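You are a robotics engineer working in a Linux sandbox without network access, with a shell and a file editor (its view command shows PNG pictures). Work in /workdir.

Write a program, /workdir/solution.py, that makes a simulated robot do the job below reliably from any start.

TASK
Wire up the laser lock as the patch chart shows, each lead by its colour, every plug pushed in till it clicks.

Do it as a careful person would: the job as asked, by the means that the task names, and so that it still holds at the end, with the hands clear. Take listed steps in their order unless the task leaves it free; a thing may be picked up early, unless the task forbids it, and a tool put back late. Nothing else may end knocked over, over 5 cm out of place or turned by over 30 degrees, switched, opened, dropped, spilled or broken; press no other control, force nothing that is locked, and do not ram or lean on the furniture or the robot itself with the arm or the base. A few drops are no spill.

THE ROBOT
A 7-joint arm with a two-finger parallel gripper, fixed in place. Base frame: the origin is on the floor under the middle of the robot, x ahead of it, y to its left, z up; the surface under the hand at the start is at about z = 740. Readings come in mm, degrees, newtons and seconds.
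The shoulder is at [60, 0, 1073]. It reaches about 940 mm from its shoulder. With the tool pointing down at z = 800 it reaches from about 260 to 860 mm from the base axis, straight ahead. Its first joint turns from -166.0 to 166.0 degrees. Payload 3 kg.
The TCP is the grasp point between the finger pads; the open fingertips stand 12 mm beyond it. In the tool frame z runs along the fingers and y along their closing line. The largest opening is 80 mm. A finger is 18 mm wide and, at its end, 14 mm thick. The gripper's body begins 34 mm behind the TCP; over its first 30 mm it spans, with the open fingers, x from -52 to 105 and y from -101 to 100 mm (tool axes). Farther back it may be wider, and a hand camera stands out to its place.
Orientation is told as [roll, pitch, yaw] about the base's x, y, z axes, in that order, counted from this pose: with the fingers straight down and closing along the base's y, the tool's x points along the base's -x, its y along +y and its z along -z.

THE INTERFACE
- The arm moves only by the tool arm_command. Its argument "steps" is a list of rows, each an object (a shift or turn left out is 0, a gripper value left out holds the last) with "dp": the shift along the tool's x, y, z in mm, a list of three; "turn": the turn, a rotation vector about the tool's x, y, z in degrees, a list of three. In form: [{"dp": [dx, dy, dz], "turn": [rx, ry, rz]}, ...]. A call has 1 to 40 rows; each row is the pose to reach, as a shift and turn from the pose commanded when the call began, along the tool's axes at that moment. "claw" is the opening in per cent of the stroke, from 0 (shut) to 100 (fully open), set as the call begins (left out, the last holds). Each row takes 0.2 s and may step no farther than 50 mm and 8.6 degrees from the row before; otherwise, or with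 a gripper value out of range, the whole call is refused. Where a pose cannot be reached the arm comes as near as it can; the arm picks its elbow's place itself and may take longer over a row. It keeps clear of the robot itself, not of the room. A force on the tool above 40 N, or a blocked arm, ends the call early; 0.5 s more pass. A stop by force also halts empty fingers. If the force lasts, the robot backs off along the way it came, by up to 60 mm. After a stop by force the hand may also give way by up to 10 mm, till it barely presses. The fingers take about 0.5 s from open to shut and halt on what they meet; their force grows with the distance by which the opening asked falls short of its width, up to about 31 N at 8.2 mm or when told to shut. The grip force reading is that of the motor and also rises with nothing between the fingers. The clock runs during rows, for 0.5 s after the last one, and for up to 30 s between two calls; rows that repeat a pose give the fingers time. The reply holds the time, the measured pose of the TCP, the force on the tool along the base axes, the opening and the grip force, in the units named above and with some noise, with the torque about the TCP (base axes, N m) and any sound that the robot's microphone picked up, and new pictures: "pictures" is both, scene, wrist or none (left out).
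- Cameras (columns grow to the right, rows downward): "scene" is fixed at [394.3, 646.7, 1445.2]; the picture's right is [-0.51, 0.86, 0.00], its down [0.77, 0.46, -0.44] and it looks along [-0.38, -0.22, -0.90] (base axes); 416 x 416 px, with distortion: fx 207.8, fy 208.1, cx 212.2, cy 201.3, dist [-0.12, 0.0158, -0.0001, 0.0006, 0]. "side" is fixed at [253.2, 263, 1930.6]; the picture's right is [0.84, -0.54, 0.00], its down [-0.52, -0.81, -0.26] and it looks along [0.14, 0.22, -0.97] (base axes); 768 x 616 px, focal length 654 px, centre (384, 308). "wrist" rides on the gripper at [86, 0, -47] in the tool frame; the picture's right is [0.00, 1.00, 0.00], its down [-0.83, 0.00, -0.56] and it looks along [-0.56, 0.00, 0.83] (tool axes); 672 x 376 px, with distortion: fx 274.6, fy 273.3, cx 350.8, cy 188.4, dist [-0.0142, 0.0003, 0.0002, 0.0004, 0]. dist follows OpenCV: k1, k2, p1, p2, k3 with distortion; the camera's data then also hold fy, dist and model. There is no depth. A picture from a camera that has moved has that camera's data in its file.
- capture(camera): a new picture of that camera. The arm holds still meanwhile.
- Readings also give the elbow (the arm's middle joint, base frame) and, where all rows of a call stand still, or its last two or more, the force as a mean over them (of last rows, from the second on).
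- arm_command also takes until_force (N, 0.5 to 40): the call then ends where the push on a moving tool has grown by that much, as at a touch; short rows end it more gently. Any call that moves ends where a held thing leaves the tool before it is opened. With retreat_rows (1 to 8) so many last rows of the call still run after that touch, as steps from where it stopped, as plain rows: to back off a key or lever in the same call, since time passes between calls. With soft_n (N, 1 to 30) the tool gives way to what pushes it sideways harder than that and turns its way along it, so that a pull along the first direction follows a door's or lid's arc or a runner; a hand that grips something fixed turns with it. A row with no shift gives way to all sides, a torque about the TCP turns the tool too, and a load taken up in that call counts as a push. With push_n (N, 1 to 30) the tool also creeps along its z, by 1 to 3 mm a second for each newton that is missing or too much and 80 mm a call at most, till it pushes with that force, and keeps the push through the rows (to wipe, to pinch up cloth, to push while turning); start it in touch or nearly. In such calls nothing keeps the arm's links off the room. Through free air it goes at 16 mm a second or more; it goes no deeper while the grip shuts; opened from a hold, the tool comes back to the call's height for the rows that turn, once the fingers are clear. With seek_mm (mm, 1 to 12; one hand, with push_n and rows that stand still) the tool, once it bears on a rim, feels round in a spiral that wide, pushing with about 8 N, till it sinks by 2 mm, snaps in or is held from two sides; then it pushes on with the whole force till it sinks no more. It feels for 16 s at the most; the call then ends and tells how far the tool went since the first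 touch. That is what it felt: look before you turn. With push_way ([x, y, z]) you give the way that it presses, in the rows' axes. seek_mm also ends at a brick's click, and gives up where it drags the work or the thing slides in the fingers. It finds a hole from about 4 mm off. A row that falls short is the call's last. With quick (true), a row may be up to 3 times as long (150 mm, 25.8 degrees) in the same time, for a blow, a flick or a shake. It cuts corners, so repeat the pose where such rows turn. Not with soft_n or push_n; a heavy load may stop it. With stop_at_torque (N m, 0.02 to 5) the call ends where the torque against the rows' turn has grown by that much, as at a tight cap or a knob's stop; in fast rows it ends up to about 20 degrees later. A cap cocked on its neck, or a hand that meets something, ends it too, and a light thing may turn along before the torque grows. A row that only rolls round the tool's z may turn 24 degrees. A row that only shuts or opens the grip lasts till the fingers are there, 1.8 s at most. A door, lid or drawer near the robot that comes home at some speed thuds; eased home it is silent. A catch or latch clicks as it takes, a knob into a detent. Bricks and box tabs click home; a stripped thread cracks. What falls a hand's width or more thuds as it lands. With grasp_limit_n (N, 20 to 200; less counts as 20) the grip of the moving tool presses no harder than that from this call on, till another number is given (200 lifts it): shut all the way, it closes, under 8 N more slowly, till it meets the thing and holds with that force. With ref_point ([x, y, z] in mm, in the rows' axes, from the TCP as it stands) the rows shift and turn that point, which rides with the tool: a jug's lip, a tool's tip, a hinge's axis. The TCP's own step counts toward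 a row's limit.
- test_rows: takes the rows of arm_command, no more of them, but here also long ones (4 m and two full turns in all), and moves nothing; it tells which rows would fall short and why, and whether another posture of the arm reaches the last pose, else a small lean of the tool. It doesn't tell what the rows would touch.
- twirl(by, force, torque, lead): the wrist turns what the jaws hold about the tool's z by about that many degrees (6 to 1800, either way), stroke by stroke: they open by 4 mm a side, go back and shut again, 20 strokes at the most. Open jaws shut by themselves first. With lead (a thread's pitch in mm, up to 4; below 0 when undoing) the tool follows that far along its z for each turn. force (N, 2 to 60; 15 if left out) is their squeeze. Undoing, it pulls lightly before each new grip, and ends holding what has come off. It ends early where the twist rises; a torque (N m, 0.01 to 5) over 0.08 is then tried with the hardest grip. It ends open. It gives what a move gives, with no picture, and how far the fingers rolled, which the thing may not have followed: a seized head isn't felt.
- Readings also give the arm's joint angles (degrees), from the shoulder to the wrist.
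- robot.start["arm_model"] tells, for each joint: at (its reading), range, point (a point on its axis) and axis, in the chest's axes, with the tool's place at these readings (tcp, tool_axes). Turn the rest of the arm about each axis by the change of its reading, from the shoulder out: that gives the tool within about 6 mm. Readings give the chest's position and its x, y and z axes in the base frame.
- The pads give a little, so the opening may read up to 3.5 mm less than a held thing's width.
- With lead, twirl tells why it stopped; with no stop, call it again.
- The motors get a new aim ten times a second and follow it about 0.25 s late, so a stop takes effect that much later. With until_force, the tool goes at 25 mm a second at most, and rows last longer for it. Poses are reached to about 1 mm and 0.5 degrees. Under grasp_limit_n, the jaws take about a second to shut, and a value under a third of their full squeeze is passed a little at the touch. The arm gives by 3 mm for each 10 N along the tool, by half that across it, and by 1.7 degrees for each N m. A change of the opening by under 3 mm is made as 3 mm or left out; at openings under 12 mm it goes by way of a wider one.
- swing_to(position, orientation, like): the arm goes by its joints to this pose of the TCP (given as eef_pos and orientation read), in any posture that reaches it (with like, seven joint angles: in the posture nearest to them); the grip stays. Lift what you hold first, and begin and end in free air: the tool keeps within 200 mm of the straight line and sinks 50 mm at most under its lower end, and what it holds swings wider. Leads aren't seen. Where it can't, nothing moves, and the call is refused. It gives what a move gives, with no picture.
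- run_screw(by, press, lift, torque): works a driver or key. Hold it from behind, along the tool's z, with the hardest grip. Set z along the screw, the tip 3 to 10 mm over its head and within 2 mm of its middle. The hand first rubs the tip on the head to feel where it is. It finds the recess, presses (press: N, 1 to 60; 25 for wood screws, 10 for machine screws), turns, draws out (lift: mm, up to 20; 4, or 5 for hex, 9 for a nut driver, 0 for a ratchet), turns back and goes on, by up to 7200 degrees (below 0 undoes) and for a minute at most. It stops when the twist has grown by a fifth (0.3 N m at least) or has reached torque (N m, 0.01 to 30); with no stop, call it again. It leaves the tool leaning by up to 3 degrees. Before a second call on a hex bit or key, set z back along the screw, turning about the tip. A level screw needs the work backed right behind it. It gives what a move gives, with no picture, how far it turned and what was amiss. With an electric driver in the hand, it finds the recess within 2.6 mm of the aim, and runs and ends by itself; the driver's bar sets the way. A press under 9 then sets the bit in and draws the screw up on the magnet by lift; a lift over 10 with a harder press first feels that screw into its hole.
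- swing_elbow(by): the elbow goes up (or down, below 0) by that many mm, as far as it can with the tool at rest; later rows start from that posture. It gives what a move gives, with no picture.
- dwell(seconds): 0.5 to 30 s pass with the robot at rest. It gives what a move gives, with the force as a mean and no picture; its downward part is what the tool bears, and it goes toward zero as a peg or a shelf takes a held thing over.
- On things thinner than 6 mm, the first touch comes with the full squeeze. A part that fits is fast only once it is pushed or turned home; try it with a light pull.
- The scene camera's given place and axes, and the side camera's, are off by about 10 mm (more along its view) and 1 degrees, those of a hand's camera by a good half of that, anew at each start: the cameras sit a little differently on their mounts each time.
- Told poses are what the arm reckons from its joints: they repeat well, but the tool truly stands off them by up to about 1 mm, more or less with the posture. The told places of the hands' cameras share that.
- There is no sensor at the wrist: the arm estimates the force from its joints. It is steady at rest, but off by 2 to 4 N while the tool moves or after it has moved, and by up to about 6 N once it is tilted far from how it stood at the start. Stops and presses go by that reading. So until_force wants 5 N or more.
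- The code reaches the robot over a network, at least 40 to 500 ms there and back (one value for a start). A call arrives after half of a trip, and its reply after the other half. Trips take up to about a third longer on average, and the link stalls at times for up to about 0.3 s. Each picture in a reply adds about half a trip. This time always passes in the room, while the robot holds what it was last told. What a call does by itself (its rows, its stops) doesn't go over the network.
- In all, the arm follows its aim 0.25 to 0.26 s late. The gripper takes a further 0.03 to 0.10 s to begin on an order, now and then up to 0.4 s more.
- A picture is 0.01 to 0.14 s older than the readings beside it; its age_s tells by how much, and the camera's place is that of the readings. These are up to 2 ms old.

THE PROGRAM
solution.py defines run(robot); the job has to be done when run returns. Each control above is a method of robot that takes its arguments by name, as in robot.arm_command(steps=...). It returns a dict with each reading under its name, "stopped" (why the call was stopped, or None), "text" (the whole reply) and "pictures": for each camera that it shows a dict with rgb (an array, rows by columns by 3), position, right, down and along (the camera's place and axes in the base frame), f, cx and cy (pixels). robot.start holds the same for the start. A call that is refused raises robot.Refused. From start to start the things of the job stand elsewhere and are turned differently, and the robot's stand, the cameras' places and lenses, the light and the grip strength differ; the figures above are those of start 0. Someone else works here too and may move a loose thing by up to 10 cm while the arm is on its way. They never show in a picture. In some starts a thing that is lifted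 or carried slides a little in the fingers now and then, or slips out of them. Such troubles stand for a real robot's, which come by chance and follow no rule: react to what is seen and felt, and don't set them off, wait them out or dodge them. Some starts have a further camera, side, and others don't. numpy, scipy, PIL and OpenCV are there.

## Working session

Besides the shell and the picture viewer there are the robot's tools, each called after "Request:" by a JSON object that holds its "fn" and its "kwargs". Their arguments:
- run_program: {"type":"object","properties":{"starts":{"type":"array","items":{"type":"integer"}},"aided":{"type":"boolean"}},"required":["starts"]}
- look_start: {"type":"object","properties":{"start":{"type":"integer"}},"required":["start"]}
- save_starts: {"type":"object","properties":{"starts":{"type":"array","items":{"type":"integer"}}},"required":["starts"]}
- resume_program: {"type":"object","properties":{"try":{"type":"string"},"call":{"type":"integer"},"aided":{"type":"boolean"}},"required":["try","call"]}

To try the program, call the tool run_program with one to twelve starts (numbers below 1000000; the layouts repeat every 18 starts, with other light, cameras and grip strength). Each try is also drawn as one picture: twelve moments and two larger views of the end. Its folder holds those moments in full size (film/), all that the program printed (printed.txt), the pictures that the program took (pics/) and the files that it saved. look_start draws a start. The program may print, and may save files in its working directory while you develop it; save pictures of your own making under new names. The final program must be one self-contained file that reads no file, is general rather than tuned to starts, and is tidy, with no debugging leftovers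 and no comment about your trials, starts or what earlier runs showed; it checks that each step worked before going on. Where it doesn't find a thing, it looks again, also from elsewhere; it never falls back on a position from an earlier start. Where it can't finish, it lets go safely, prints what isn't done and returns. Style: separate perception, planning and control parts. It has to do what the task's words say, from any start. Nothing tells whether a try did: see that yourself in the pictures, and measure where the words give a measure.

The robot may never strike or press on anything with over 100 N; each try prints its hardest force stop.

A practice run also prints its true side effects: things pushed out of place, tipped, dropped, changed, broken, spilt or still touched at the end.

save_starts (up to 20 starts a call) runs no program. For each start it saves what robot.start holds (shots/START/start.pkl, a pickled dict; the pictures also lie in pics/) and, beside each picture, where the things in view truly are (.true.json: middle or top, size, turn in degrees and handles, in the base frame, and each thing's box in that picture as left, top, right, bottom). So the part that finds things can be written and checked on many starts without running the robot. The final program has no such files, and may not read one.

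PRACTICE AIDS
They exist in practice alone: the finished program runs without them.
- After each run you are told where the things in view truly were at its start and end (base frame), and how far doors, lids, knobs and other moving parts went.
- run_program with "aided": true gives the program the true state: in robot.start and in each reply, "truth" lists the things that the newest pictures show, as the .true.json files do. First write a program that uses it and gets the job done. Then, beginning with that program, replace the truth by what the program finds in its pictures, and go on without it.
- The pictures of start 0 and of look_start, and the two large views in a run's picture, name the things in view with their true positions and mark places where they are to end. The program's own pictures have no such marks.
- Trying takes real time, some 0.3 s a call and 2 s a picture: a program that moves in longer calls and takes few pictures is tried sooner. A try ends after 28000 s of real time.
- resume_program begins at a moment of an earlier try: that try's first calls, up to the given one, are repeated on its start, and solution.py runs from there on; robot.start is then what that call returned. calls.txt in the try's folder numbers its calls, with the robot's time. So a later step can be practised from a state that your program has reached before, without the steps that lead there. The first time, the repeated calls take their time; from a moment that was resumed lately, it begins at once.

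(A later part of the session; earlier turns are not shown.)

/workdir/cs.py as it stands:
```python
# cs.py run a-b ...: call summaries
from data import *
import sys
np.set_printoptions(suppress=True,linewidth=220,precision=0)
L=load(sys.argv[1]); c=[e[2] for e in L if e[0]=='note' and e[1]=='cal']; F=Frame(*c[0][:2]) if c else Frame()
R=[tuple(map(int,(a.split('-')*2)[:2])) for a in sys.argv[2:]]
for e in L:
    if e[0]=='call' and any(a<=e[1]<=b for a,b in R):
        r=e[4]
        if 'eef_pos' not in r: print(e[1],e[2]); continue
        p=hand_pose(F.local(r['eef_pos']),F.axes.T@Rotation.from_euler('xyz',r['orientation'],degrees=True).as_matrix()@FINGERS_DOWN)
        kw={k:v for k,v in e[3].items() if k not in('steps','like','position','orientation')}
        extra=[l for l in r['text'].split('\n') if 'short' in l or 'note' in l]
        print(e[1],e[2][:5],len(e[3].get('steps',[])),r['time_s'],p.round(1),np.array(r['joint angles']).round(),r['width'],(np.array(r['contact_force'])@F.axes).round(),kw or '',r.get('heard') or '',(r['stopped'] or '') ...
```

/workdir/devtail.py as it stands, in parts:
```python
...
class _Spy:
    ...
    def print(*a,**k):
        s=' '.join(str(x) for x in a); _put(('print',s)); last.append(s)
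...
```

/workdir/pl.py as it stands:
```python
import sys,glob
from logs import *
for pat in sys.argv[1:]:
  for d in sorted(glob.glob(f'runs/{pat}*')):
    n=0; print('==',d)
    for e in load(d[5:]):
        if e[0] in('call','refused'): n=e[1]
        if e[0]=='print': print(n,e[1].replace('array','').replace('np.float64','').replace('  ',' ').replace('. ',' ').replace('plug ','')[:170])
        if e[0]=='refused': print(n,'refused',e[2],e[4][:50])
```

```bash
cd /workdir && cat src/00_head.py src/40_plan.py
```

```text
"""Wire up the laser lock: eight coloured leads into the sixteen sockets of two boxes.

Apart from the first search for the boxes, everything is reckoned in the bench frame:
u runs along the front panels from the first socket, v runs into the panels and h is the
height over the table, all in mm.  A hand pose is [u, v, h, yaw, tilt, roll]: yaw is the
heading of the hand (90 faces the panels) and tilt leans the fingers toward that heading.
"""
import re
from collections import namedtuple
from contextlib import suppress
from functools import lru_cache
from itertools import islice, product

import cv2
import numpy as np
from scipy import fft
from scipy.optimize import least_squares
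from scipy.spatial import KDTree
from scipy.spatial.transform import Rotation

# ======================================================================================
# The job and the shapes of its parts
# ======================================================================================

SOCKETS = {                                     # name: place along the panels
    "DETECTOR OUT": 0, "DETECTOR MON": 40, "SCOPE X": 93, "SCOPE Y": 133,
    "MIXER SIG": 186, "MIXER MON": 226, "MIXER REF": 266, "MIXER ERR": 306,
    "CLOCK REF": 390, "CLOCK MOD": 430, "SERVO IN": 483, "SERVO FAST": 523,
    "SERVO SLOW": 563, "LASER MOD": 616, "LASER CUR": 656, "LASER PZT": 696}
CHART = {
    "red": ("DETECTOR OUT", "MIXER SIG"), "yellow": ("DETECTOR MON", "SCOPE X"),
    "green": ("MIXER MON", "SCOPE Y"), "white": ("CLOCK REF", "MIXER REF"),
    "blue": ("MIXER ERR", "SERVO IN"), "purple": ("CLOCK MOD", "LASER MOD"),
    "orange": ("SERVO FAST", "LASER CUR"), "black": ("SERVO SLOW", "LASER PZT")}
COLOURS = list(CHART)
PAIRS = {colour: [list(SOCKETS).index(name) for name in names] for colour, names in CHART.items()}
SOCKET_U = np.array(list(SOCKETS.values()), float)
SOCKET_H = 39.9
BOXES = np.array([[-36, -2, 0], [732, 134, 105]], float)    # corners of both boxes together
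SHOULDER_H = 333                                # the robot's foot is about level with the table

# A plug's axis is measured from the line between its coloured body and its metal sleeve.
PLUG_R, BODY_LENGTH, SLEEVE_R = 6.5, 16.0, 5.6
SEATED = 12.5                                   # that line's distance from the panel when home


# ======================================================================================
# Geometry
# ======================================================================================

UP = np.array([0.0, 0.0, 1.0])
FINGERS_DOWN = np.diag([-1.0, 1.0, -1.0])


def heading(yaw, pitch=0.0):
    """Unit vector with this yaw and pitch in degrees."""
    a, b = np.radians([yaw, pitch])
    return np.array([np.cos(a) * np.cos(b), np.sin(a) * np.cos(b), np.sin(b)])


def bearing(vector):
    return np.degrees(np.arctan2(vector[1], vector[0]))


def near_angle(angle, reference):
    """The same angle, within half a turn of the reference."""
    return reference + (angle - reference + 180) % 360 - 180


def hand_axes(pose):
    """Tool axes (as columns) of one hand pose or of many."""
    angles = np.asarray(pose)[..., 3:] * [1, -1, 1]
    return Rotation.from_euler("ZYX", angles, degrees=True).as_matrix() @ FINGERS_DOWN


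def hand_pose(position, axes, yaw=90.0):
    """The pose with these tool axes whose yaw is nearest to the given one."""
    z, y, x = Rotation.from_matrix(axes @ FINGERS_DOWN).as_euler("ZYX", degrees=True)
    return np.array([*position, near_angle(z, yaw), -y, x])


def shifted(pose, by):
    return np.r_[pose[:3] + by, pose[3:]]


def at_height(pose, h):
    return np.r_[pose[:2], h, pose[3:]]


def spread(corners, step=40.0, turn=7.0, ramp=1):
    """Poses along a polyline at most a step and a turn apart, easing in and out over `ramp` of them."""
    corners = np.asarray(corners, float)
    legs = np.diff(corners, axis=0)
    cost = np.maximum(np.linalg.norm(legs[:, :3], axis=1) / step, np.linalg.norm(legs[:, 3:], axis=1) / turn)
    marks = np.r_[0, np.cumsum(cost + 1e-6)]
    n = int(np.ceil(marks[-1])) + ramp - 1
    speed = np.minimum(np.minimum(np.arange(n) + 1, n - np.arange(n)), ramp)
    done = np.cumsum(speed) / speed.sum() * marks[-1]
    return np.stack([np.interp(done, marks, column) for column in corners.T], axis=1)


def box_distance(points, box):
    """Signed distance from points to an upright box given by two corners."""
    out = np.maximum(box[0] - points, points - box[1])
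    return np.linalg.norm(np.maximum(out, 0), axis=-1) + np.minimum(out.max(axis=-1), 0)


def orthonormal(matrix):
    u, _, vt = np.linalg.svd(matrix)
    return u @ vt


class Frame:
    """A level frame, placed in the robot's base frame."""

    def __init__(self, origin=(0, 0, 0), yaw=0.0):
        self.origin, self.yaw = np.array(origin, float), yaw
        self.axes = Rotation.from_euler("z", yaw, degrees=True).as_matrix()

    def local(self, points):
        return (np.asarray(points) - self.origin) @ self.axes

    def base(self, points):
        return np.asarray(points) @ self.axes.T + self.origin


# ======================================================================================
# Planning: grasps, carries and rakes
# ======================================================================================

# The hand holds a plug leaning forward, so that its body clears the boxes when the plug goes in,
# and with the very tips of its fingers, so that they can pass over cords that lie beside the plug.
GRIP_TILT, GRIP_BACK, GRIP_RISE = 21.0, 10.5, 10.4      # the TCP lies behind and over the plug's origin
GRIP_OPENING = 21.0
HANG_H = 410.0                                          # at this height the far plug hangs free
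DROOP = 53.0                                            # how far behind the TCP the cord then hangs
MIN_EASE = 5.0
RAKE_SCATTER = grid([-40, -22], [20, 0], [0, 11], 5, 5).reshape(-1, 2)  # where a plug ends, about its aim
LAY_SCATTER = grid([-26, -42], [13, 0], [0, 11], 5, 7).reshape(-1, 2)

ARCH = 4                                                # so many poses of a second plug's path lead up to its top

# A carry without a socket only lays its lead down in a better place; from the table it takes the plug backward.
# One with a second posture changes to that at the top of its arch.
Carry = namedtuple("Carry", "plug socket grasp path posture cost far_plug second_posture", defaults=[None])
Rake = namedtuple("Rake", "plug on_cord opening start stroke posture cost roomy")


def fingertip_drop(tilt):
    """How far the fingers' lowest edge lies under the TCP."""
    return 12 * np.cos(np.radians(tilt)) + 9 * np.sin(np.radians(tilt))


def grip_pose(at, yaw, pitch=0.0):
    """The hand's pose when it holds a plug that lies so."""
    position = at - GRIP_BACK * heading(yaw, pitch) + GRIP_RISE * heading(yaw, pitch + 90)
    return np.array([*position, yaw, GRIP_TILT + pitch, 0])


def socket_pose(socket, lean, roll, short=0.0):
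    """The hand's pose, leaning further and rolled about the plug, when that is `short` mm from home."""
    pose = grip_pose(np.array([0, -SEATED - short, 0]), 90.0) + [0, 0, 0, 0, lean, 0]
    turn = Rotation.from_euler("y", roll, degrees=True).as_matrix()
    return hand_pose(socket + turn @ pose[:3], turn @ hand_axes(pose))


def hover_poses(grasp):
    """Two poses over a grasp from which the hand camera sees the plug well."""
    return [at_height(shifted(grasp, -20 * heading(grasp[3])), 140), at_height(grasp, 58)]


def colour_of(socket):
    return next(colour for colour, pair in PAIRS.items() if socket in pair)


def other_socket(socket):
    return sum(PAIRS[colour_of(socket)]) - socket


def under_loop(points, colour, margin=35):
    """Whether the loop that a lead makes between its sockets comes to lie over these points."""
    low, high = sorted(SOCKET_U[PAIRS[colour]])
    return (np.abs(points[..., 0] - (low + high) / 2) < (high - low) / 2 + margin) \
        & (points[..., 1] > 0.28 * (high - low) - 182 - margin / 3)


class Planner:
    """Chooses the next move from the plugs and cords that lie on the table and the sockets that are filled."""

    def __init__(self, kinematics, sockets):
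        self.kinematics, self.sockets = kinematics, sockets
        leans, self.rolls = zip(*map(self._attitude, sockets))
        self.leans = {colour: max(leans[socket] for socket in pair) for colour, pair in PAIRS.items()}
        self.plugs, self.cords, self.filled = [], {}, set()
        self.setbacks = []                      # what was tried, on which colour, and where
        self.barred = []                        # a path's first pose, and a pose that the arm can't reach from there

    # ---- what is known

    def note_setback(self, what, plug):
        self.setbacks.append((what, plug.colour, plug.at))

    def forget_setbacks(self):
        self.setbacks, self.barred = [], []

    def _setbacks(self, what, plug, within=30):
        return sum(kind == what and colour == plug.colour and np.linalg.norm(at - plug.at) < within
                   for kind, colour, at in self.setbacks)

    def filled_of(self, colour):
        return [socket for socket in PAIRS[colour] if socket in self.filled]

    def _covered(self, points, margin=35):
        """Whether any of these points lies under a finished lead."""
        return any(under_loop(points, colour, margin).any() for colour in COLOURS if len(self.filled_of(colour)) == 2)

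    def _to_other_cords(self, points, colour):
        return np.min([tree.query(points[..., :2])[0] for other, tree in self.cords.items() if other != colour], axis=0)

    def _obstacles(self, plug, filled):
        """All other plugs as balls, with the first stretch of cord of those that are in."""
        balls = [plug_balls(other.at, other.yaw, other.pitch) for other in self.plugs
                 if other.colour != plug.colour or np.linalg.norm(other.at - plug.at) > 25]
        for socket in self.sockets[sorted(filled)]:
            balls += [plug_balls(seated_plug(socket), 90), [[*(socket - [0, 42, 1]), 2]]]
        return np.vstack(balls + [np.zeros((0, 4))])

    def _crowding(self, spot, colour, scatter=LAY_SCATTER):
        """How much a plug that is aimed at this spot stands to be hemmed in or to reach the table's edge."""
        spots = spot[:2] + scatter
        others = np.array([other.at[:2] for other in self.plugs if other.colour != colour] + [[np.inf, 0]])
        by_plug = np.linalg.norm((spots[:, None] - others) / [55, 32], axis=2).min(axis=1) < 1
        return np.mean(6 * by_plug + 3 * (self._to_other_cords(spots, colour) < 14)
                       + 8 * (spots[:, 1] < -242) + 5 * (spots[:, 1] > -125))

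    # ---- poses and paths

    def _attitude(self, socket):
        """The least further tilt, and roll toward the shoulder, with which the arm reaches a socket."""
        attitudes = np.array([[0, 0], [2, 3], [4, 6], [6, 8], [7, 10]]) * [1, np.sign(self.kinematics.shoulder[0] - socket[0])]
        eases = [self.kinematics.best_posture([socket_pose(socket, *attitude, short) for short in (40, -8)])[1]
                 for attitude in attitudes]
        return attitudes[np.argmax(np.minimum(eases, 12))]

    def at_socket(self, socket, short=0.0):
        return socket_pose(self.sockets[socket], self.leans[colour_of(socket)], self.rolls[socket], short)

    def entry_path(self, socket):
        """From over the cords in front of a socket to just before it."""
        before = self.at_socket(socket, 18)
        return [shifted(before, [0, -22, 38]), shifted(before, [0, -3, 14]), before]

    def grasp(self, plug, filled=None, backward=False):
        """The pose that takes this plug without touching anything else, or None."""
        balls = self._obstacles(plug, self.filled if filled is None else filled)
        body = plug.at - np.outer([0, 8, 16], heading(plug.yaw))
        lowest = 4.5 if self._to_other_cords(body, plug.colour).min() < 14 else 1.5
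        if backward:
            plug = plug._replace(at=plug.at - 14.5 * heading(plug.yaw, plug.pitch), yaw=plug.yaw + 180, pitch=-plug.pitch)
        yaw = self.kinematics.wrist_yaw(plug.yaw, plug.at)
        wound = yaw < self.kinematics.azimuth(plug.at) - 85             # the last joint is near its stop
        for twist in (12, 6, 0) if wound else (0, -6, 6, -12, 12):
            pose = grip_pose(plug.at, yaw, plug.pitch)
            pose[3:5] += twist, self.leans[plug.colour]
            pose[2] = max(pose[2], fingertip_drop(pose[4]) + lowest)
            if room_to_boxes(pose[None, :3], hand_axes([pose]), GRIP_OPENING) > 4 and all(
                    room_to_balls(shifted(pose, rise * UP), GRIP_OPENING, balls) > 0.5 for rise in (0, 15, 30)):
                return pose
        return None

    def _feasible(self, start, path, opening=13, room=2.5):
        """The posture for coming down to a start and going on along a path, and a cost for its lack of ease."""
        poses = spread([start, *path], 20)
        barred = any(np.linalg.norm(first[:3] - start[:3]) < 20 and (np.abs(poses - pose) < 35).all(axis=1).any()
                     for first, pose in self.barred)
        if barred or room_to_boxes(poses[:, :3], hand_axes(poses), opening) < room:
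            return None, np.inf
        posture, ease = self.kinematics.best_posture([*hover_poses(start), start, *path])
        return (posture, max(0, 15 - ease) / 8) if ease > MIN_EASE else (None, np.inf)

    def _lifting(self, grasp, onward=-100):
        """Raise a lead till it hangs, going `onward` along the hand's heading, and end where the arm moves easily."""
        spot = grasp[:2] + onward * heading(grasp[3])[:2]
        out = np.array([spot[0], np.clip(spot[1], -205, -170)]) - self.kinematics.shoulder[:2]
        out *= np.clip(np.linalg.norm(out), 400, 660) / np.linalg.norm(out)
        return [shifted(grasp, 25 * UP), np.array([*(self.kinematics.shoulder[:2] + out), HANG_H, grasp[3], 6, 0])]

    def _laying(self, landing, end, yaw):
        """Set a hanging lead's far plug down at the landing and draw the lead out toward an end pose."""
        line = np.r_[end[:2] - landing[:2], 0]
        length = np.linalg.norm(line)
        held = max(yaw, self.kinematics.azimuth(landing) - 75)          # the last joint turns little farther
        aside = DROOP * (heading(held) - heading(yaw))
        stages = ((DROOP, HANG_H, 0, 6), (DROOP, 332, 0, 6), (110, 334, 0, 6), (180, 300, 0, 6),
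                  (255, 250, 0, 8), (300, 190, 0.3, 10), (length, 135, 0.85, 15))
        return [np.array([*(landing + line * min(1, along / length) + aside * (1 - turned))[:2], h,
                          held + turned * (end[3] - held), tilt, 0]) for along, h, turned, tilt in stages]

    def second_path(self, grasp, socket):
        """An arch over the plug that is in, which keeps the cord off the table till its loop is set down."""
        fixed, target = self.sockets[other_socket(socket)], self.sockets[socket]
        out = grasp[:2] - fixed[:2]
        top = 50 + np.sqrt(np.clip(225 ** 2 - (target[0] - fixed[0]) ** 2, 0, 170 ** 2))
< truncated lines 304-323 >
...      if min(ease, between.min()) > MIN_EASE:
                return Carry(plug, socket, grasp, path, posture, cost + 1, None, second)
        return None

    def _landings(self, colour):
        """Ways to lay a lead out from one of its sockets: cost, socket, landing and far plug, cheapest first."""
        ways = []
        for socket, side, lane in product(PAIRS[colour], (-1, 1), (160, 175, 190, 205)):
            landing = self.sockets[socket] * [1, 0, 0] + [side * np.sqrt(350 ** 2 - lane ** 2), -lane, 0]
            spot = landing + [-side * 30, 15, PLUG_R]
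            if -195 < landing[0] < 880:
                far = Plug(colour, spot, self.kinematics.wrist_yaw(90 - side * 105, spot), 0.0, 1.0)
                grasps = [grip_pose(spot + [0, -10, 0], far.yaw), grip_pose(spot + [-side * 20, -35, 0], far.yaw - side * 15)]
                usual, astray = (self._arch(far, grasp, other_socket(socket)) for grasp in grasps)
                crossed = side * (other_socket(socket) - socket) < 0
                cost = (usual.cost if usual else 20) + (astray.cost if astray else 2.5) + 1.2 * crossed + self._crowding(spot, colour)
                ways.append((cost + abs(lane - 182) / 80 + 2 * self._setbacks("landing", far), socket, landing, far))
        return sorted(ways, key=lambda way: way[0])

    def first_carry(self, plug, grasp):
        """The best way to put a loose lead's plug in, with the far plug left easy to take, or None."""
        trapped = self._covered(self.cords[plug.colour].data, 0)      # then the lead is drawn out rather than peeled up
        best = None
        for cost, socket, landing, far in self._landings(plug.colour):
            entry = self.entry_path(socket)
            laying = self._laying(landing, entry[0], near_angle(bearing(entry[0][:2] - landing[:2]), 90))
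            for extra, onward in ((0, 40), (1, -100)) if trapped else ((0, -100),):
                if best is None or cost + extra < best.cost:
                    path = self._lifting(grasp, onward) + laying + entry
                    posture, strain = self._feasible(grasp, path)
                    if posture is not None and (best is None or cost + extra + strain < best.cost):
                        best = Carry(plug, socket, grasp, path, posture, cost + extra + strain, far)
        return best

    def second_carry(self, plug):
        """The way to put a half-plugged lead's loose plug in, or None."""
        socket, = set(PAIRS[plug.colour]) - self.filled
        grasp = self.grasp(plug)
        return None if grasp is None or self._setbacks("grasp", plug) > 1 else self._arch(plug, grasp, socket)

    def relay(self, socket, aside):
        """The way to lay a half-plugged lead anew from its socket, or to lay it aside; or None."""
        plug = Plug(colour_of(socket), seated_plug(self.sockets[socket]), 90.0, 0.0, 1.0)
        drawn = self.at_socket(socket, 22)
        failed = self._setbacks("landing", plug, np.inf)
        carry = None if aside or failed % 3 == 0 < failed else self.first_carry(plug, drawn)
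        return carry or next(self.lay_downs(plug, drawn), None)

    def unplugging(self, socket):
        """The way to lay a finished lead's plug down in front of its socket."""
        plug = Plug(colour_of(socket), seated_plug(self.sockets[socket]), 90.0, 0.0, 1.0)
        drawn = self.at_socket(socket, 22)
        path = [shifted(drawn, [0, -40, 15]), at_height(shifted(drawn, [0, -60, 0]), 36)]
        return Carry(plug, None, drawn, path, self.kinematics.best_posture([*hover_poses(drawn), drawn, *path])[0], 0.0, None)

    # ---- moves that make a lead easier to take

    def lay_downs(self, plug, grasp, backward=False):
        """Ways to lay a lead out in the open, cheapest first.

        They leave the held plug easy to take, or the other one if it is held backward.
        """
        ways = []
        for u, lane, onward in product(range(-130, 830, 70), (150, 170, 190), (1,) if backward else (-1, 1)):
            far, near = np.array([[u, -lane, PLUG_R], [u + 320 * onward, -lane - 10, PLUG_R]])
            if -160 < near[0] < 850:
                costs = [self._crowding(far, plug.colour), self._crowding(near, plug.colour, RAKE_SCATTER)]
                ways.append((np.dot(costs, [1, 0.3] if backward else [0.3, 1]), far, near, onward))
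        for cost, far, near, onward in sorted(ways, key=lambda way: way[0])[:30]:
            yaw = 180.0 if backward else 90.0 - 90 * onward
            end = grip_pose(near + 4 * UP, yaw) + [0, 0, 0, 0, self.leans[plug.colour], 0]
            path = self._lifting(grasp, 100 if backward else -100) + self._laying(far - [30 * onward, 0, 0], end, yaw)
            path.append(shifted(end, 15 * UP))
            posture, strain = self._feasible(grasp, path + [end])
            again = grip_pose(far, 190) if backward else end
            if posture is not None and self._feasible(again, self._lifting(again))[0] is not None:
                yield Carry(plug, None, grasp, path, posture, cost + strain, Plug(plug.colour, far, 90.0 + 90 * onward, 0.0, 1.0))

    def turn_about(self, plug):
        """For a plug that can only be taken backward: lay its lead out so that its other plug is easy to take."""
        grasp = self.grasp(plug, backward=True)
        if grasp is None or self._setbacks("grasp", plug) > 1 or self._setbacks("turn", plug, np.inf) > 2 \
                or self._feasible(grasp, self._lifting(grasp, 100))[0] is None:
            return None
        carry = next(self.lay_downs(plug, grasp, backward=True), None)
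        return carry and carry._replace(cost=3 + carry.cost + 5 * self._covered(plug.at))

    def _hooks(self, plug, clearance):
        """Ways to set a fingertip down between the panel and a plug, cheapest first: cost, opening and pose."""
        balls = self._obstacles(plug, self.filled)
        along = heading(plug.yaw)
        across = heading(near_angle(2 * (plug.yaw + 90), 180) / 2)      # square to the plug, toward the panel
        ways = sorted((abs(turn) / 60 + (opening > 0) * 0.5 + (tilt - 20) / 20 + cost, turn, tilt, opening, edge, front, gap)
                      for turn in (0, -10, 10, -20, 20, -35, 35, -50, 50, -70, 70, -90, 90) for tilt in (20, 26, 30)
                      for opening, edge in ((0, (-14, 14)), (78, (39, 53)), (78, (-53, -39)))
                      for cost, front, gap in ((0, -17, 6), (0.4, -17, 4), (1, -17, 2), (1, 0, 9), (2, 10, 9)))
        for cost, turn, tilt, opening, edge, front, gap in ways:
            pose = np.array([0, 0, 0, bearing(across) + turn, tilt, 0])
            tip = np.array([[x, y, 12] for x in (-9, 9) for y in edge]) @ hand_axes(pose).T
            pose[:3] = plug.at + (front - (tip @ along).max()) * along + (gap - (tip @ across).min()) * across
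            pose[2] = fingertip_drop(tilt) + clearance
            if (pose[3] > self.kinematics.azimuth(pose) - 100 and room_to_boxes(pose[None, :3], hand_axes([pose]), opening) > 0
                    and all(room_to_balls(shifted(pose, rise * UP), opening, balls) > 0 for rise in (0, 15, 30))):
                yield cost, opening, pose

    def _strokes(self, plug):
        """Shifts that bring a plug into the open, cheapest first, with their costs."""
        others = np.array([other.at for other in self.plugs if other.colour != plug.colour]).reshape(-1, 3)
        strokes = []
        for lane, slant in product((135, 160, 185, 205), (-0.3, 0, 0.3)):
            shift = (lane + plug.at[1]) * np.array([slant, -1, 0])
            swept = plug.at - 20 * heading(plug.yaw) + np.linspace(0.1, 1, 12)[:, None] * shift
            if shift[1] < -30 and -200 < plug.at[0] + shift[0] < 880 and not self._covered(swept, 25):
                hit = np.exp(-np.sum(((others[:, None] - swept)[..., :2] / [45, 20]) ** 2, axis=2)).max(axis=1).sum()
                ploughed = np.mean(self._to_other_cords(swept, plug.colour) < 8)
                strokes.append((2 * hit + 4 * ploughed + self._crowding(plug.at + shift, plug.colour, RAKE_SCATTER) + abs(slant)
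                                + abs(lane - 175) / 50, shift))
        checked = []
        for cost, shift in sorted(strokes, key=lambda stroke: stroke[0])[:5]:
            spot = plug.at + shift
            grasp = grip_pose(spot, self.kinematics.wrist_yaw(bearing(heading(plug.yaw) - [0, 0.5, 0]), spot))
            checked.append((cost + min(4, self._feasible(grasp, self._lifting(grasp))[1]), shift))
        return sorted(checked, key=lambda stroke: stroke[0])

    def _catches(self, plug):
        """Places along the cord behind a plug, each given as if a plug lay there."""
        cord, spot = self.cords[plug.colour], plug.at[:2] - 24 * heading(plug.yaw)[:2]
        for reach in (55, 90, 125, 160):
            ring = cord.data[np.abs(np.linalg.norm(cord.data - plug.at[:2], axis=1) - reach) < 2]
            if len(ring):
                stretch = cord.data[cord.query_ball_point(ring[np.linalg.norm(ring - spot, axis=1).argmin()], 14)]
                ahead, spot = spot - stretch.mean(axis=0), stretch.mean(axis=0)
                along = np.linalg.svd(stretch - spot, full_matrices=False)[2][0]
                yaw = bearing(along * np.sign(along @ ahead))
                yield plug._replace(at=np.r_[spot, PLUG_R] + 26 * heading(yaw), yaw=yaw)

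    def rake(self, plug, catch=None):
        """The best stroke that draws a plug into the open, by its boot or by a catch on its cord, or None."""
        on_cord, hooked = catch is not None, catch or plug
        tries = self._setbacks("rake", plug)
        if abs(heading(hooked.yaw)[0]) < 0.45 or tries > 2 + 2 * on_cord or self._setbacks("rake", plug, np.inf) > 7:
            return None
        strokes, clearance = self._strokes(hooked)[:2], 0.4 if on_cord else 3
        for cost, opening, start in islice(self._hooks(hooked, clearance), 30 if strokes else 0):
            level = np.r_[start[:2], fingertip_drop(15) + clearance, start[3], 15, 0]
            for stroke_cost, shift in strokes:
                stroke = [shifted(level, shift * min(1, 45 / -shift[1])), shifted(level, shift)]
                posture, strain = self._feasible(start, stroke + [at_height(stroke[1], 100)], opening, -0.5)
                if posture is not None:
                    total = cost + stroke_cost + strain + 2 * tries + on_cord * (2 + np.linalg.norm(hooked.at - plug.at) / 60)
                    return Rake(plug, on_cord, opening, start, stroke, posture, total, cost < 1.3 and not on_cord)
        return None

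    def in_the_way(self):
        """The fewest finished leads that have to come out again to uncover an end of a loose one."""
        done = [colour for colour in COLOURS if len(self.filled_of(colour)) == 2]
        places = [plug.at - 10 * heading(plug.yaw) for plug in self.plugs]
        places = places or [tree.data for colour, tree in self.cords.items() if colour not in done]
        covers = [[colour for colour in done if under_loop(place, colour, 45).any()] for place in places]
        return min(filter(None, covers), key=len, default=[])

    # ---- the order of the leads

    def _takeable(self, colour):
        """The plugs of a loose lead that the hand can take and lift, with their grasps."""
        grasps = [(plug, self.grasp(plug)) for plug in self.plugs if plug.colour == colour and self._setbacks("grasp", plug) < 2]
        return [(plug, grasp) for plug, grasp in grasps
                if grasp is not None and self._feasible(grasp, self._lifting(grasp))[0] is not None]

    def _rakes(self, colour):
        return list(filter(None, (self.rake(plug) for plug in self.plugs if plug.colour == colour)))

    def _helper(self, colour, rakes):
        """The cheapest move that makes a lead easier to take, or None."""
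        ends = [plug for plug in self.plugs if plug.colour == colour]
        moves = rakes + list(filter(None, map(self.turn_about, ends)))
        if not moves:
            moves = list(filter(None, (self.rake(plug, catch) for plug in ends for catch in self._catches(plug))))
        return min(moves, key=lambda move: move.cost, default=None)

    def next_move(self):
        """The next move with the loose leads: a Carry, a Rake or None.

        The leads are taken from the table's edge inward, which clears the ground for the far plugs,
        except that none may be shut in under the loop of an earlier one.
        """
        loose = [colour for colour in COLOURS if not self.filled_of(colour) and any(p.colour == colour for p in self.plugs)]
        ends = {colour: [plug for plug in self.plugs if plug.colour == colour] for colour in loose}
        takeable, rakes = {colour: self._takeable(colour) for colour in loose}, lru_cache(self._rakes)
        helper = lru_cache(lambda colour: self._helper(colour, rakes(colour)))

        def shut_in(colour, by):
            """Whether a loop would cover a plug of a lead and leave it no other that is easy to get at."""
            def free(plug):
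                return not self._covered(plug.at) and not under_loop(plug.at - 10 * heading(plug.yaw), by, 45)
            return (any(under_loop(plug.at - 10 * heading(plug.yaw), by, 45) and not self._covered(plug.at, 10)
                        for plug in ends[colour])
                    and not any(free(plug) and self.grasp(plug, self.filled | set(PAIRS[by])) is not None
                                for plug, _ in takeable[colour])
                    and not any(free(rake.plug) and rake.roomy for rake in rakes(colour)))

        victims = {by: [colour for colour in loose if colour != by and shut_in(colour, by)] for by in loose}
        order = sorted((np.mean([plug.at[1] + 230 for plug in ends[colour]]) / 20
                        + 3 * self._setbacks("landing", ends[colour][0], np.inf)
                        + sum(12 if takeable[victim] else 4 for victim in victims[colour]), colour) for colour in loose)
        best, least = None, np.inf
        for rank, colour in order:
            if rank > least:
                break
            carries = [self.first_carry(plug, grasp) for plug, grasp in takeable[colour]]
            options = [(carry.cost + 2 * self._setbacks("grasp", carry.plug) + 3 * (1 - carry.plug.quality)
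                        + 8 * self._covered(carry.plug.at), carry) for carry in carries if carry is not None]
            if all(self._covered(carry.plug.at) for _, carry in options) and helper(colour) is not None:
                options.append((4 + helper(colour).cost, helper(colour)))
            for cost, move in options:
                if rank + cost < least:
                    best, least = move, rank + cost
        if isinstance(best, Carry) and best.socket is not None:
            rescues = [helper(colour) for colour in victims[best.plug.colour]]
            return min((move for move in rescues if move is not None), key=lambda move: move.cost, default=best)
        return best
```

```bash
cd /workdir && cat src/50_arm.py exp_lay.py devtail.py build.sh
```

```text
# ======================================================================================
# Control: the arm
# ======================================================================================

class Trouble(Exception):
    """A step did not work out; the caller looks again and tries something else."""


class Arm:
    """Moves the hand through poses given in a frame."""

    SAFE_H = 250

    def __init__(self, robot):
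        self.robot, self.reply, self.opening = robot, robot.start, 80.0
        self.frame = self.kinematics = self.pose = None
        self.pops = 0                           # how often a plug was heard coming out of a socket
        self.use_frame(Frame())

    def use_frame(self, frame):
        self.frame, self.kinematics = frame, Kinematics(self.robot.start, frame)
        self.pose = self._measured(90)
        self.pose[3] = self.kinematics.wrist_yaw(self.pose[3], self.pose)

    def _measured(self, yaw):
        axes = Rotation.from_euler("xyz", self.reply["orientation"], degrees=True).as_matrix() @ FINGERS_DOWN
        return hand_pose(self.frame.local(self.reply["eef_pos"]), self.frame.axes.T @ axes, yaw)

    @property
    def joints(self):
        return np.array(self.reply["joint angles"], float)

    @property
    def width(self):
        return self.reply["width"]

    @property
    def force(self):
        return np.array(self.reply["contact_force"]) @ self.frame.axes

    @property
    def holding(self):
        """Whether the fingers are shut on something as thick as a plug."""
        return self.opening == 0 and 9 < self.width < 13.6

    def heard(self, sound):
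        return sound in str(self.reply.get("heard"))

    def picture(self):
        """A picture from the hand camera, once the hand has come to rest."""
        self.move(self.pose, pictures="wrist")
        return self.reply["pictures"]["wrist"]

    def _settle(self, reply, goal, slack=5.0):
        """Note where a call has left the hand; tell whether that is its goal."""
        self.reply = reply
        self.pose = self._measured((goal[3] + self.pose[3]) / 2 if reply["stopped"] else goal[3])
        self.pops += str(reply.get("heard")).count("pop")
        miss = self.pose - goal
        return not reply["stopped"] and np.linalg.norm(miss[:3]) < slack and np.abs(miss[3:]).max() < 0.6 * slack

    def _rows(self, poses):
        axes = hand_axes(self.pose)
        turns = Rotation.from_matrix(axes.T @ hand_axes(poses)).as_rotvec(degrees=True)
        for before, turn in zip(turns, turns[1:]):
            if np.linalg.norm(turn - before) > 180:         # go on past half a turn, not back the other way
                turn *= 1 - 360 / np.linalg.norm(turn)
        return [{"dp": shift.tolist(), "turn": turn.tolist()} for shift, turn in zip((poses[:, :3] - self.pose[:3]) @ axes, turns)]

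    def shortfall(self, *corners):
        """The first pose along this path that the arm would fall short of, or None; nothing moves."""
        poses = np.vstack([spread(leg, 200, 50) for leg in zip([self.pose, *corners], corners)])[:40]
        short = re.search(r"short: row (\d+)", self.robot.test_rows(steps=self._rows(poses))["text"])
        return short and poses[int(short[1]) - 1]

    def move(self, *corners, step=40.0, turn=7.0, ramp=1, rest=0, opening=None, slack=5.0, **options):
        """Go through these poses and rest for some rows; tell whether the hand arrived."""
        poses = spread([self.pose, *corners], step, turn, ramp)
        poses = np.vstack([poses] + [poses[-1]] * rest)
        if opening is not None:
            self.opening, options["claw"] = opening, opening / 0.8
        while len(poses):
            count = min(40, np.argmax(np.r_[np.abs(poses[:, 3] - self.pose[3]) > 165, True]))
            part, poses = poses[:count], poses[count:]
            try:
                reply = self.robot.arm_command(steps=self._rows(part), **options)
            except self.robot.Refused as refusal:
                raise Trouble(f"a move was refused: {refusal}") from None
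            if not self._settle(reply, part[-1], slack):
                return False
        return True

    def grip(self, opening):
        self.move(self.pose, rest=2, opening=opening)

    def swing(self, pose, posture):
        axes = self.frame.axes @ hand_axes(pose) @ FINGERS_DOWN
        try:
            reply = self.robot.swing_to(position=self.frame.base(pose[:3]).tolist(), like=posture.tolist(),
                                        orientation=Rotation.from_matrix(axes).as_euler("xyz", degrees=True).tolist())
        except self.robot.Refused:
            return False
        return self._settle(reply, pose)

    def change_posture(self, posture):
        """Take another posture in short swings, which keep the hand in its place."""
        pose, swings = self.pose, int(np.abs(posture - self.joints).max() / 18) + 1
        return all(self.swing(pose, like) for like in np.linspace(self.joints, posture, swings + 1)[1:])

    def _swing_is_clear(self, posture):
        tcp, axes, _, _ = self.kinematics.forward(np.linspace(self.joints, posture, 24))
        return room_to_boxes(tcp, axes, self.opening) > 25 and room_to_table(tcp, axes, self.opening) > 65

    def travel(self, pose, posture=None):
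        """Bring the empty hand to a pose in free air, over the top where the direct swing isn't clear."""
        if posture is None:
            posture, ease = self.kinematics.best_posture([pose, pose], self.joints)
            if ease < 2:
                raise Trouble("a pose is out of reach")
        if self._swing_is_clear(posture) and self.swing(pose, posture):
            return
        above = at_height(pose, max(pose[2], self.SAFE_H))
        posture = self.kinematics.follow(posture[None], spread([pose, above]))[0][0]
        self.move(at_height(self.pose, max(self.pose[2], self.SAFE_H)))
        if not (self._swing_is_clear(posture) and self.swing(above, posture)):
            middle = np.array([*(self.kinematics.shoulder[:2] + [0, 400]), 350, 90, 0, 0])
            if not (self.swing(middle, self.kinematics.best_posture([middle, middle])[0]) and self.swing(above, posture)):
                raise Trouble("the arm found no way to a pose")
        if pose[2] < above[2] and not self.move(pose):
            raise Trouble("the arm fell short of a pose")



def run(robot):
    job = Job(robot); job.find_bench(); c=job.calibration
    note("cal", (c.frame.origin, c.frame.yaw, c.mount, c.sockets))
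    P, arm = job.planner, job.arm
    job.survey_table(0)
    carry=None
    for col in ('red','blue','yellow','white'):
        for plug,grasp in P._takeable(col):
            carry=carry or P.first_carry(plug,grasp)
    job.pick(carry); col=carry.plug.colour
    robot.capture(camera='scene')
    rng=np.random.default_rng(int(abs(c.frame.origin[0])*10))
    start=carry.grasp; side=0
    for k in range(25):
        V=(k+int(abs(c.frame.origin[0])))%5
        last=side
        for _ in range(30):
            socket=int(rng.integers(3,15)); side=int(rng.choice([-1,1])); lane=160
            if side==last and rng.random()<0.7: continue
            landing=P.sockets[socket]*[1,0,0]+[side*np.sqrt(350**2-lane**2),-lane,0]
            if not -50<landing[0]<800: continue
            entry=P.entry_path(socket); lay=P._laying(landing,entry[0],near_angle(bearing(entry[0][:2]-landing[:2]),90))
            lift=P._lifting(start,-100)
            if k: lift[1][0]+=last*100; lift[1][1]=-195; lift[1][3]=90+last*95
            if arm.shortfall(*lift,*lay,entry[0]) is None: break
        else: continue
        arm.move(*lift,step=22,ramp=6,slack=30)
        arm.move(lay[0],step=30,ramp=6,rest=1,slack=30)
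        H=lambda h:at_height(lay[1],h)
        if V in (0,3): arm.move(H(332),step=15,ramp=2,rest=5,slack=30)
        if V==1:
            arm.move(H(332),step=15,ramp=2,rest=3,slack=30); arm.move(H(347),step=1.2,slack=30); arm.move(H(332),step=3,rest=2,slack=30)
        if V in (2,4):
            arm.move(H(350),step=15,ramp=2,slack=30); arm.move(H(333),step=0.8,rest=1,slack=30)
        T=[c.frame.local(t['centre']) for t in arm.reply['truth'] if t['name']==col+' plug']
        rest=[shifted(p,-d*UP) for p,d in zip(lay[2:],(11,12,12,5,0) if V>2 else (0,)*5)]
        arm.move(*rest,entry[0],step=18,ramp=2,slack=30)
        T2=[c.frame.local(t['centre']) for t in arm.reply['truth'] if t['name']==col+' plug']
        if len(T)==2==len(T2):
            line=entry[0][:3]-landing; line[2]=0; line/=np.linalg.norm(line); sd=np.array([-line[1],line[0],0]); sd*=np.sign(sd[1])
            d=min(T,key=lambda p:p[2])-landing; e=max(T2,key=lambda p:np.linalg.norm(p-arm.pose[:3]))-landing
            print('LAY',V,side,round(d@line),round(d@sd),round(d[2]),round(e@line),round(e@sd),round(e[2]),round(lay[0][3]-lift[1][3]),round(lay[0][0]-lift[1][0]))
        else: print('no truth')
        start=arm.pose
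        if not arm.holding: break


# ---- development wrapper
import pickle as _pk, time as _tm, traceback as _tb
_LOG=[]
def _put(x):
    with open('log.pkl','ab') as f: _pk.dump(x,f)
def _plain(x):
    if isinstance(x,tuple) and hasattr(x,'_fields'): return {'_':type(x).__name__,**{k:_plain(v) for k,v in x._asdict().items()}}
    if isinstance(x,(list,tuple)): return [_plain(v) for v in x]
    return x
def note(tag,val=None): _put(('note',tag,_plain(val)))
def _slim(r):
    r=dict(r); r['pictures']={c:{**p,'rgb':cv2.imencode('.png',p['rgb'],[cv2.IMWRITE_PNG_COMPRESSION,1])[1]} for c,p in (r.get('pictures') or {}).items()}; return r
class _Spy:
    def __init__(s,r): s._r=r; s.start=r.start; s.Refused=r.Refused; s.n=0; _put(('start',_slim(r.start)))
    def __getattr__(s,name):
        def f(**kw):
            s.n+=1
            try: r=getattr(s._r,name)(**kw)
            except s.Refused as e:
                _put(('refused',s.n,name,kw,str(e))); raise
            _put(('call',s.n,name,kw,_slim(r)))
            if r.get('time_s',0)>CAP: raise SystemError('cap')
            return r
        return f
_run=run
def run(robot):
    global print
    _p=print; t=_tm.time(); last=[]
    def print(*a,**k):
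        s=' '.join(str(x) for x in a); _put(('print',s)); last.append(s)
    try: _run(_Spy(robot))
    except SystemError: print('time cap')
    except Exception: print(_tb.format_exc()[-500:])
    for s in last[-TAIL:]: _p(s)
    _p('wall',round(_tm.time()-t),'cpu',round(_tm.process_time()))
TAIL=1; CAP=1400
#!/bin/bash
cd /workdir; cat src/*.py > core.py
if [ "$1" = final ]; then grep -v '# DEV$' core.py > solution.py; else cat core.py devtail.py > solution.py; fi
python3 -c "import solution"
```

```bash
cd /workdir && python3 pl.py 022 | grep "LAY" | python3 -c "
import sys,numpy as np
R=np.array([[float(x) for x in l.split()[2:]] for l in sys.stdin])
R=R[(R[:,4]>15)&(R[:,4]<30)&(R[:,7]>0)]
for V in range(5):
    r=R[R[:,0]==V]
    print(V,len(r),'dab rms',np.sqrt(np.mean((r[:,2]+4)**2+(r[:,3]+1)**2)).round(1),'final along',r[:,5].mean().round(1),r[:,5].std().round(1),'side',r[:,6].mean().round(1),r[:,6].std().round(1),'min',np.sort(r[:,6])[:4],'max',r[:,6].max())
"; sed -n 165,192p src/40_plan.py; python3 pl.py 022 | grep -A12 "start182" | tail -3; ls runs/022_start182
```

```text
0 36 dab rms 17.4 final along 38.6 5.3 side -9.3 7.2 min [-25. -22. -19. -18.] max 11.0
1 36 dab rms 9.1 final along 38.9 4.6 side -8.6 3.6 min [-18. -17. -15. -14.] max 1.0
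2 34 dab rms 8.1 final along 38.6 5.6 side -10.8 4.7 min [-24. -21. -21. -15.] max -3.0
3 35 dab rms 21.7 final along 38.9 4.3 side -14.0 15.2 min [-80. -49. -41. -23.] max 6.0
4 36 dab rms 10.6 final along 40.5 4.9 side -9.8 9.0 min [-38. -23. -22. -19.] max 20.0
        length = np.linalg.norm(line)
        held = max(yaw, self.kinematics.azimuth(landing) - 75)          # the last joint turns little farther
        aside = DROOP * (heading(held) - heading(yaw))
        stages = ((DROOP, HANG_H, 0, 6), (DROOP, 332, 0, 6), (110, 334, 0, 6), (180, 300, 0, 6),
                  (255, 250, 0, 8), (300, 190, 0.3, 10), (length, 135, 0.85, 15))
        return [np.array([*(landing + line * min(1, along / length) + aside * (1 - turned))[:2], h,
                          held + turned * (end[3] - held), tilt, 0]) for along, h, turned, tilt in stages]

    def second_path(self, grasp, socket):
        """An arch over the plug that is in, which keeps the cord off the table till its loop is set down."""
        fixed, target = self.sockets[other_socket(socket)], self.sockets[socket]
        out = grasp[:2] - fixed[:2]
        top = 50 + np.sqrt(np.clip(225 ** 2 - (target[0] - fixed[0]) ** 2, 0, 170 ** 2))
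        return [shifted(grasp, 25 * UP),
                np.array([fixed[0] + 0.72 * out[0], min(0.8 * out[1], -135), 150, grasp[3], 12, 0]),
                np.array([fixed[0] + 0.3 * out[0], -130, 230, (grasp[3] + 90) / 2, 8, 0]),
                np.array([target[0], -120, top, 90, 10, 0]),
                np.array([target[0], -105, 115, 90, 15, 0]), *self.entry_path(socket)]

    # ---- carries

    def _arch(self, plug, grasp, socket):
        """The carry of a lead's second plug from a grasp to a socket, or None."""
        path = self.second_path(grasp, socket)
        posture, cost = self._feasible(grasp, path)
        if posture is not None:
            return Carry(plug, socket, grasp, path, posture, cost, None)
        posture, cost = self._feasible(grasp, path[:ARCH])
102 LAY 1 1 -22 12 21 32 -6 8 168 269
108 LAY 2 1 -6 7 21 32 -13 8 -22 76
114 LAY 3 1 -9 6 21 37 6 8 -22 79
calls.txt
film
film.png
log.pkl
pics
printed.txt
solution.py
```

```bash
cd /workdir && cat t61.py; cat t50.py | head -60; tail -12 runs/022_start182/calls.txt; python3 cs.py 022_start182 134-142
```

```text
from data import *
import glob,sys
np.set_printoptions(suppress=True,linewidth=200,precision=0)
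def trace(pat,col,a,b):
    L=load(pat); o,y,m,S=[e[2] for e in L if e[0]=='note' and e[1]=='cal'][0]; F=Frame(o,y); print(pat)
    for e in L:
        if e[0]=='call' and 'eef_pos' in e[4] and a<=e[1]<=b:
            r=e[4]; hp=hand_pose(F.local(r['eef_pos']),F.axes.T@Rotation.from_euler('xyz',r['orientation'],degrees=True).as_matrix()@FINGERS_DOWN)
            T=[(F.local(t['centre']).round(),t.get('tilt')) for t in r.get('truth',[]) if t['name']==col+' plug']
            print(e[1],r['time_s'],len(e[3].get('steps',[])),hp,*[f'{p} {t}' for p,t in T])
if __name__=='__main__':
  for s in sys.argv[1:]:
    p,c,a,b=s.split(','); trace(p,c,int(a),int(b))
# changes of the held plug in the fingers between calls (truth), and losses
from t46 import *
tot=0
for d in [d for pat in sys.argv[1:] for d in sorted(glob.glob(f'runs/{pat}*'))]:
    L=load(d[5:]); c=[e[2] for e in L if e[0]=='note' and e[1]=='cal']
    if not c: continue
    F=Frame(*c[0][:2]); prev=None; out=[]; T=0
    for e in L:
        if e[0]!='call' or 'eef_pos' not in e[4]: continue
        r=e[4]; h=held(r,F) if 9<r['width']<13.6 else None
        if prev is not None and 9<prev[4]['width']<13.6 and 'claw' not in e[3]:
            T+=r['time_s']-prev[4]['time_s']
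            if r['width']<9: out.append(f"LOST@{e[1]}({r['time_s']:.0f}s,{'push' if e[3].get('until_force') or prev[3].get('until_force') else 'carry'})")
            elif h and ph and not e[3].get('until_force') and not prev[3].get('until_force'):
                dp=(h['pitch']-h['hp'][4])-(ph['pitch']-ph['hp'][4]); dr=h['rel']-ph['rel']
                if abs(dp)>3.5 or np.linalg.norm(dr)>2.4: out.append(f"{e[1]}:{dp:+.0f}°,{dr[0]:+.0f},{dr[2]:+.0f}")
        prev=e; ph=h
    print(d[5:],f'held {T:.0f}s',' '.join(out))
129 352.6 s arm_command
130 360.1 s arm_command
131 362.8 s arm_command
132 366.0 s arm_command
133 368.0 s arm_command
134 373.8 s arm_command
135 373.9 s test_rows
136 378.9 s arm_command
137 381.5 s arm_command
138 383.3 s arm_command
139 388.5 s arm_command
140 389.9 s arm_command
134 arm_c 26 373.8 [305. -61.  88.  90.  21.   0.] [ 28.  34.  34. 129. -51.   7.  14.] 11.5 [ 0.  0. -1.]    
135 test_rows
136 arm_c 22 378.9 [ 204. -196.  410.   -4.    6.   -0.] [ 22. -40.  46. 132.  22.  76.  61.] 11.5 [-0. -0. -2.]    
137 arm_c 10 381.5 [ 303. -145.  410.   17.    6.    0.] [ 16. -20.  47. 123.  11.  68.  41.] 11.5 [-1.  0. -2.]    
138 arm_c 6 383.3 [ 303. -144.  350.   17.    6.    0.] [ 16. -18.  49. 129.  10.  59.  42.] 11.5 [-0.  1. -2.]    
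139 arm_c 23 388.5 [ 302. -144.  333.   18.    6.    0.] [ 16. -16.  50. 131.  10.  56.  43.] 11.5 [ 0. -1. -1.]    
140 arm_c 27 389.9 [ 360. -126.  332.   18.    6.   -0.] [ 11.  -6.  52. 124.  -0.  56.  45.] 0.0 [ 1. -1. -1.]  thud stopped in row 5: the held thing left the tool; the commande 
```

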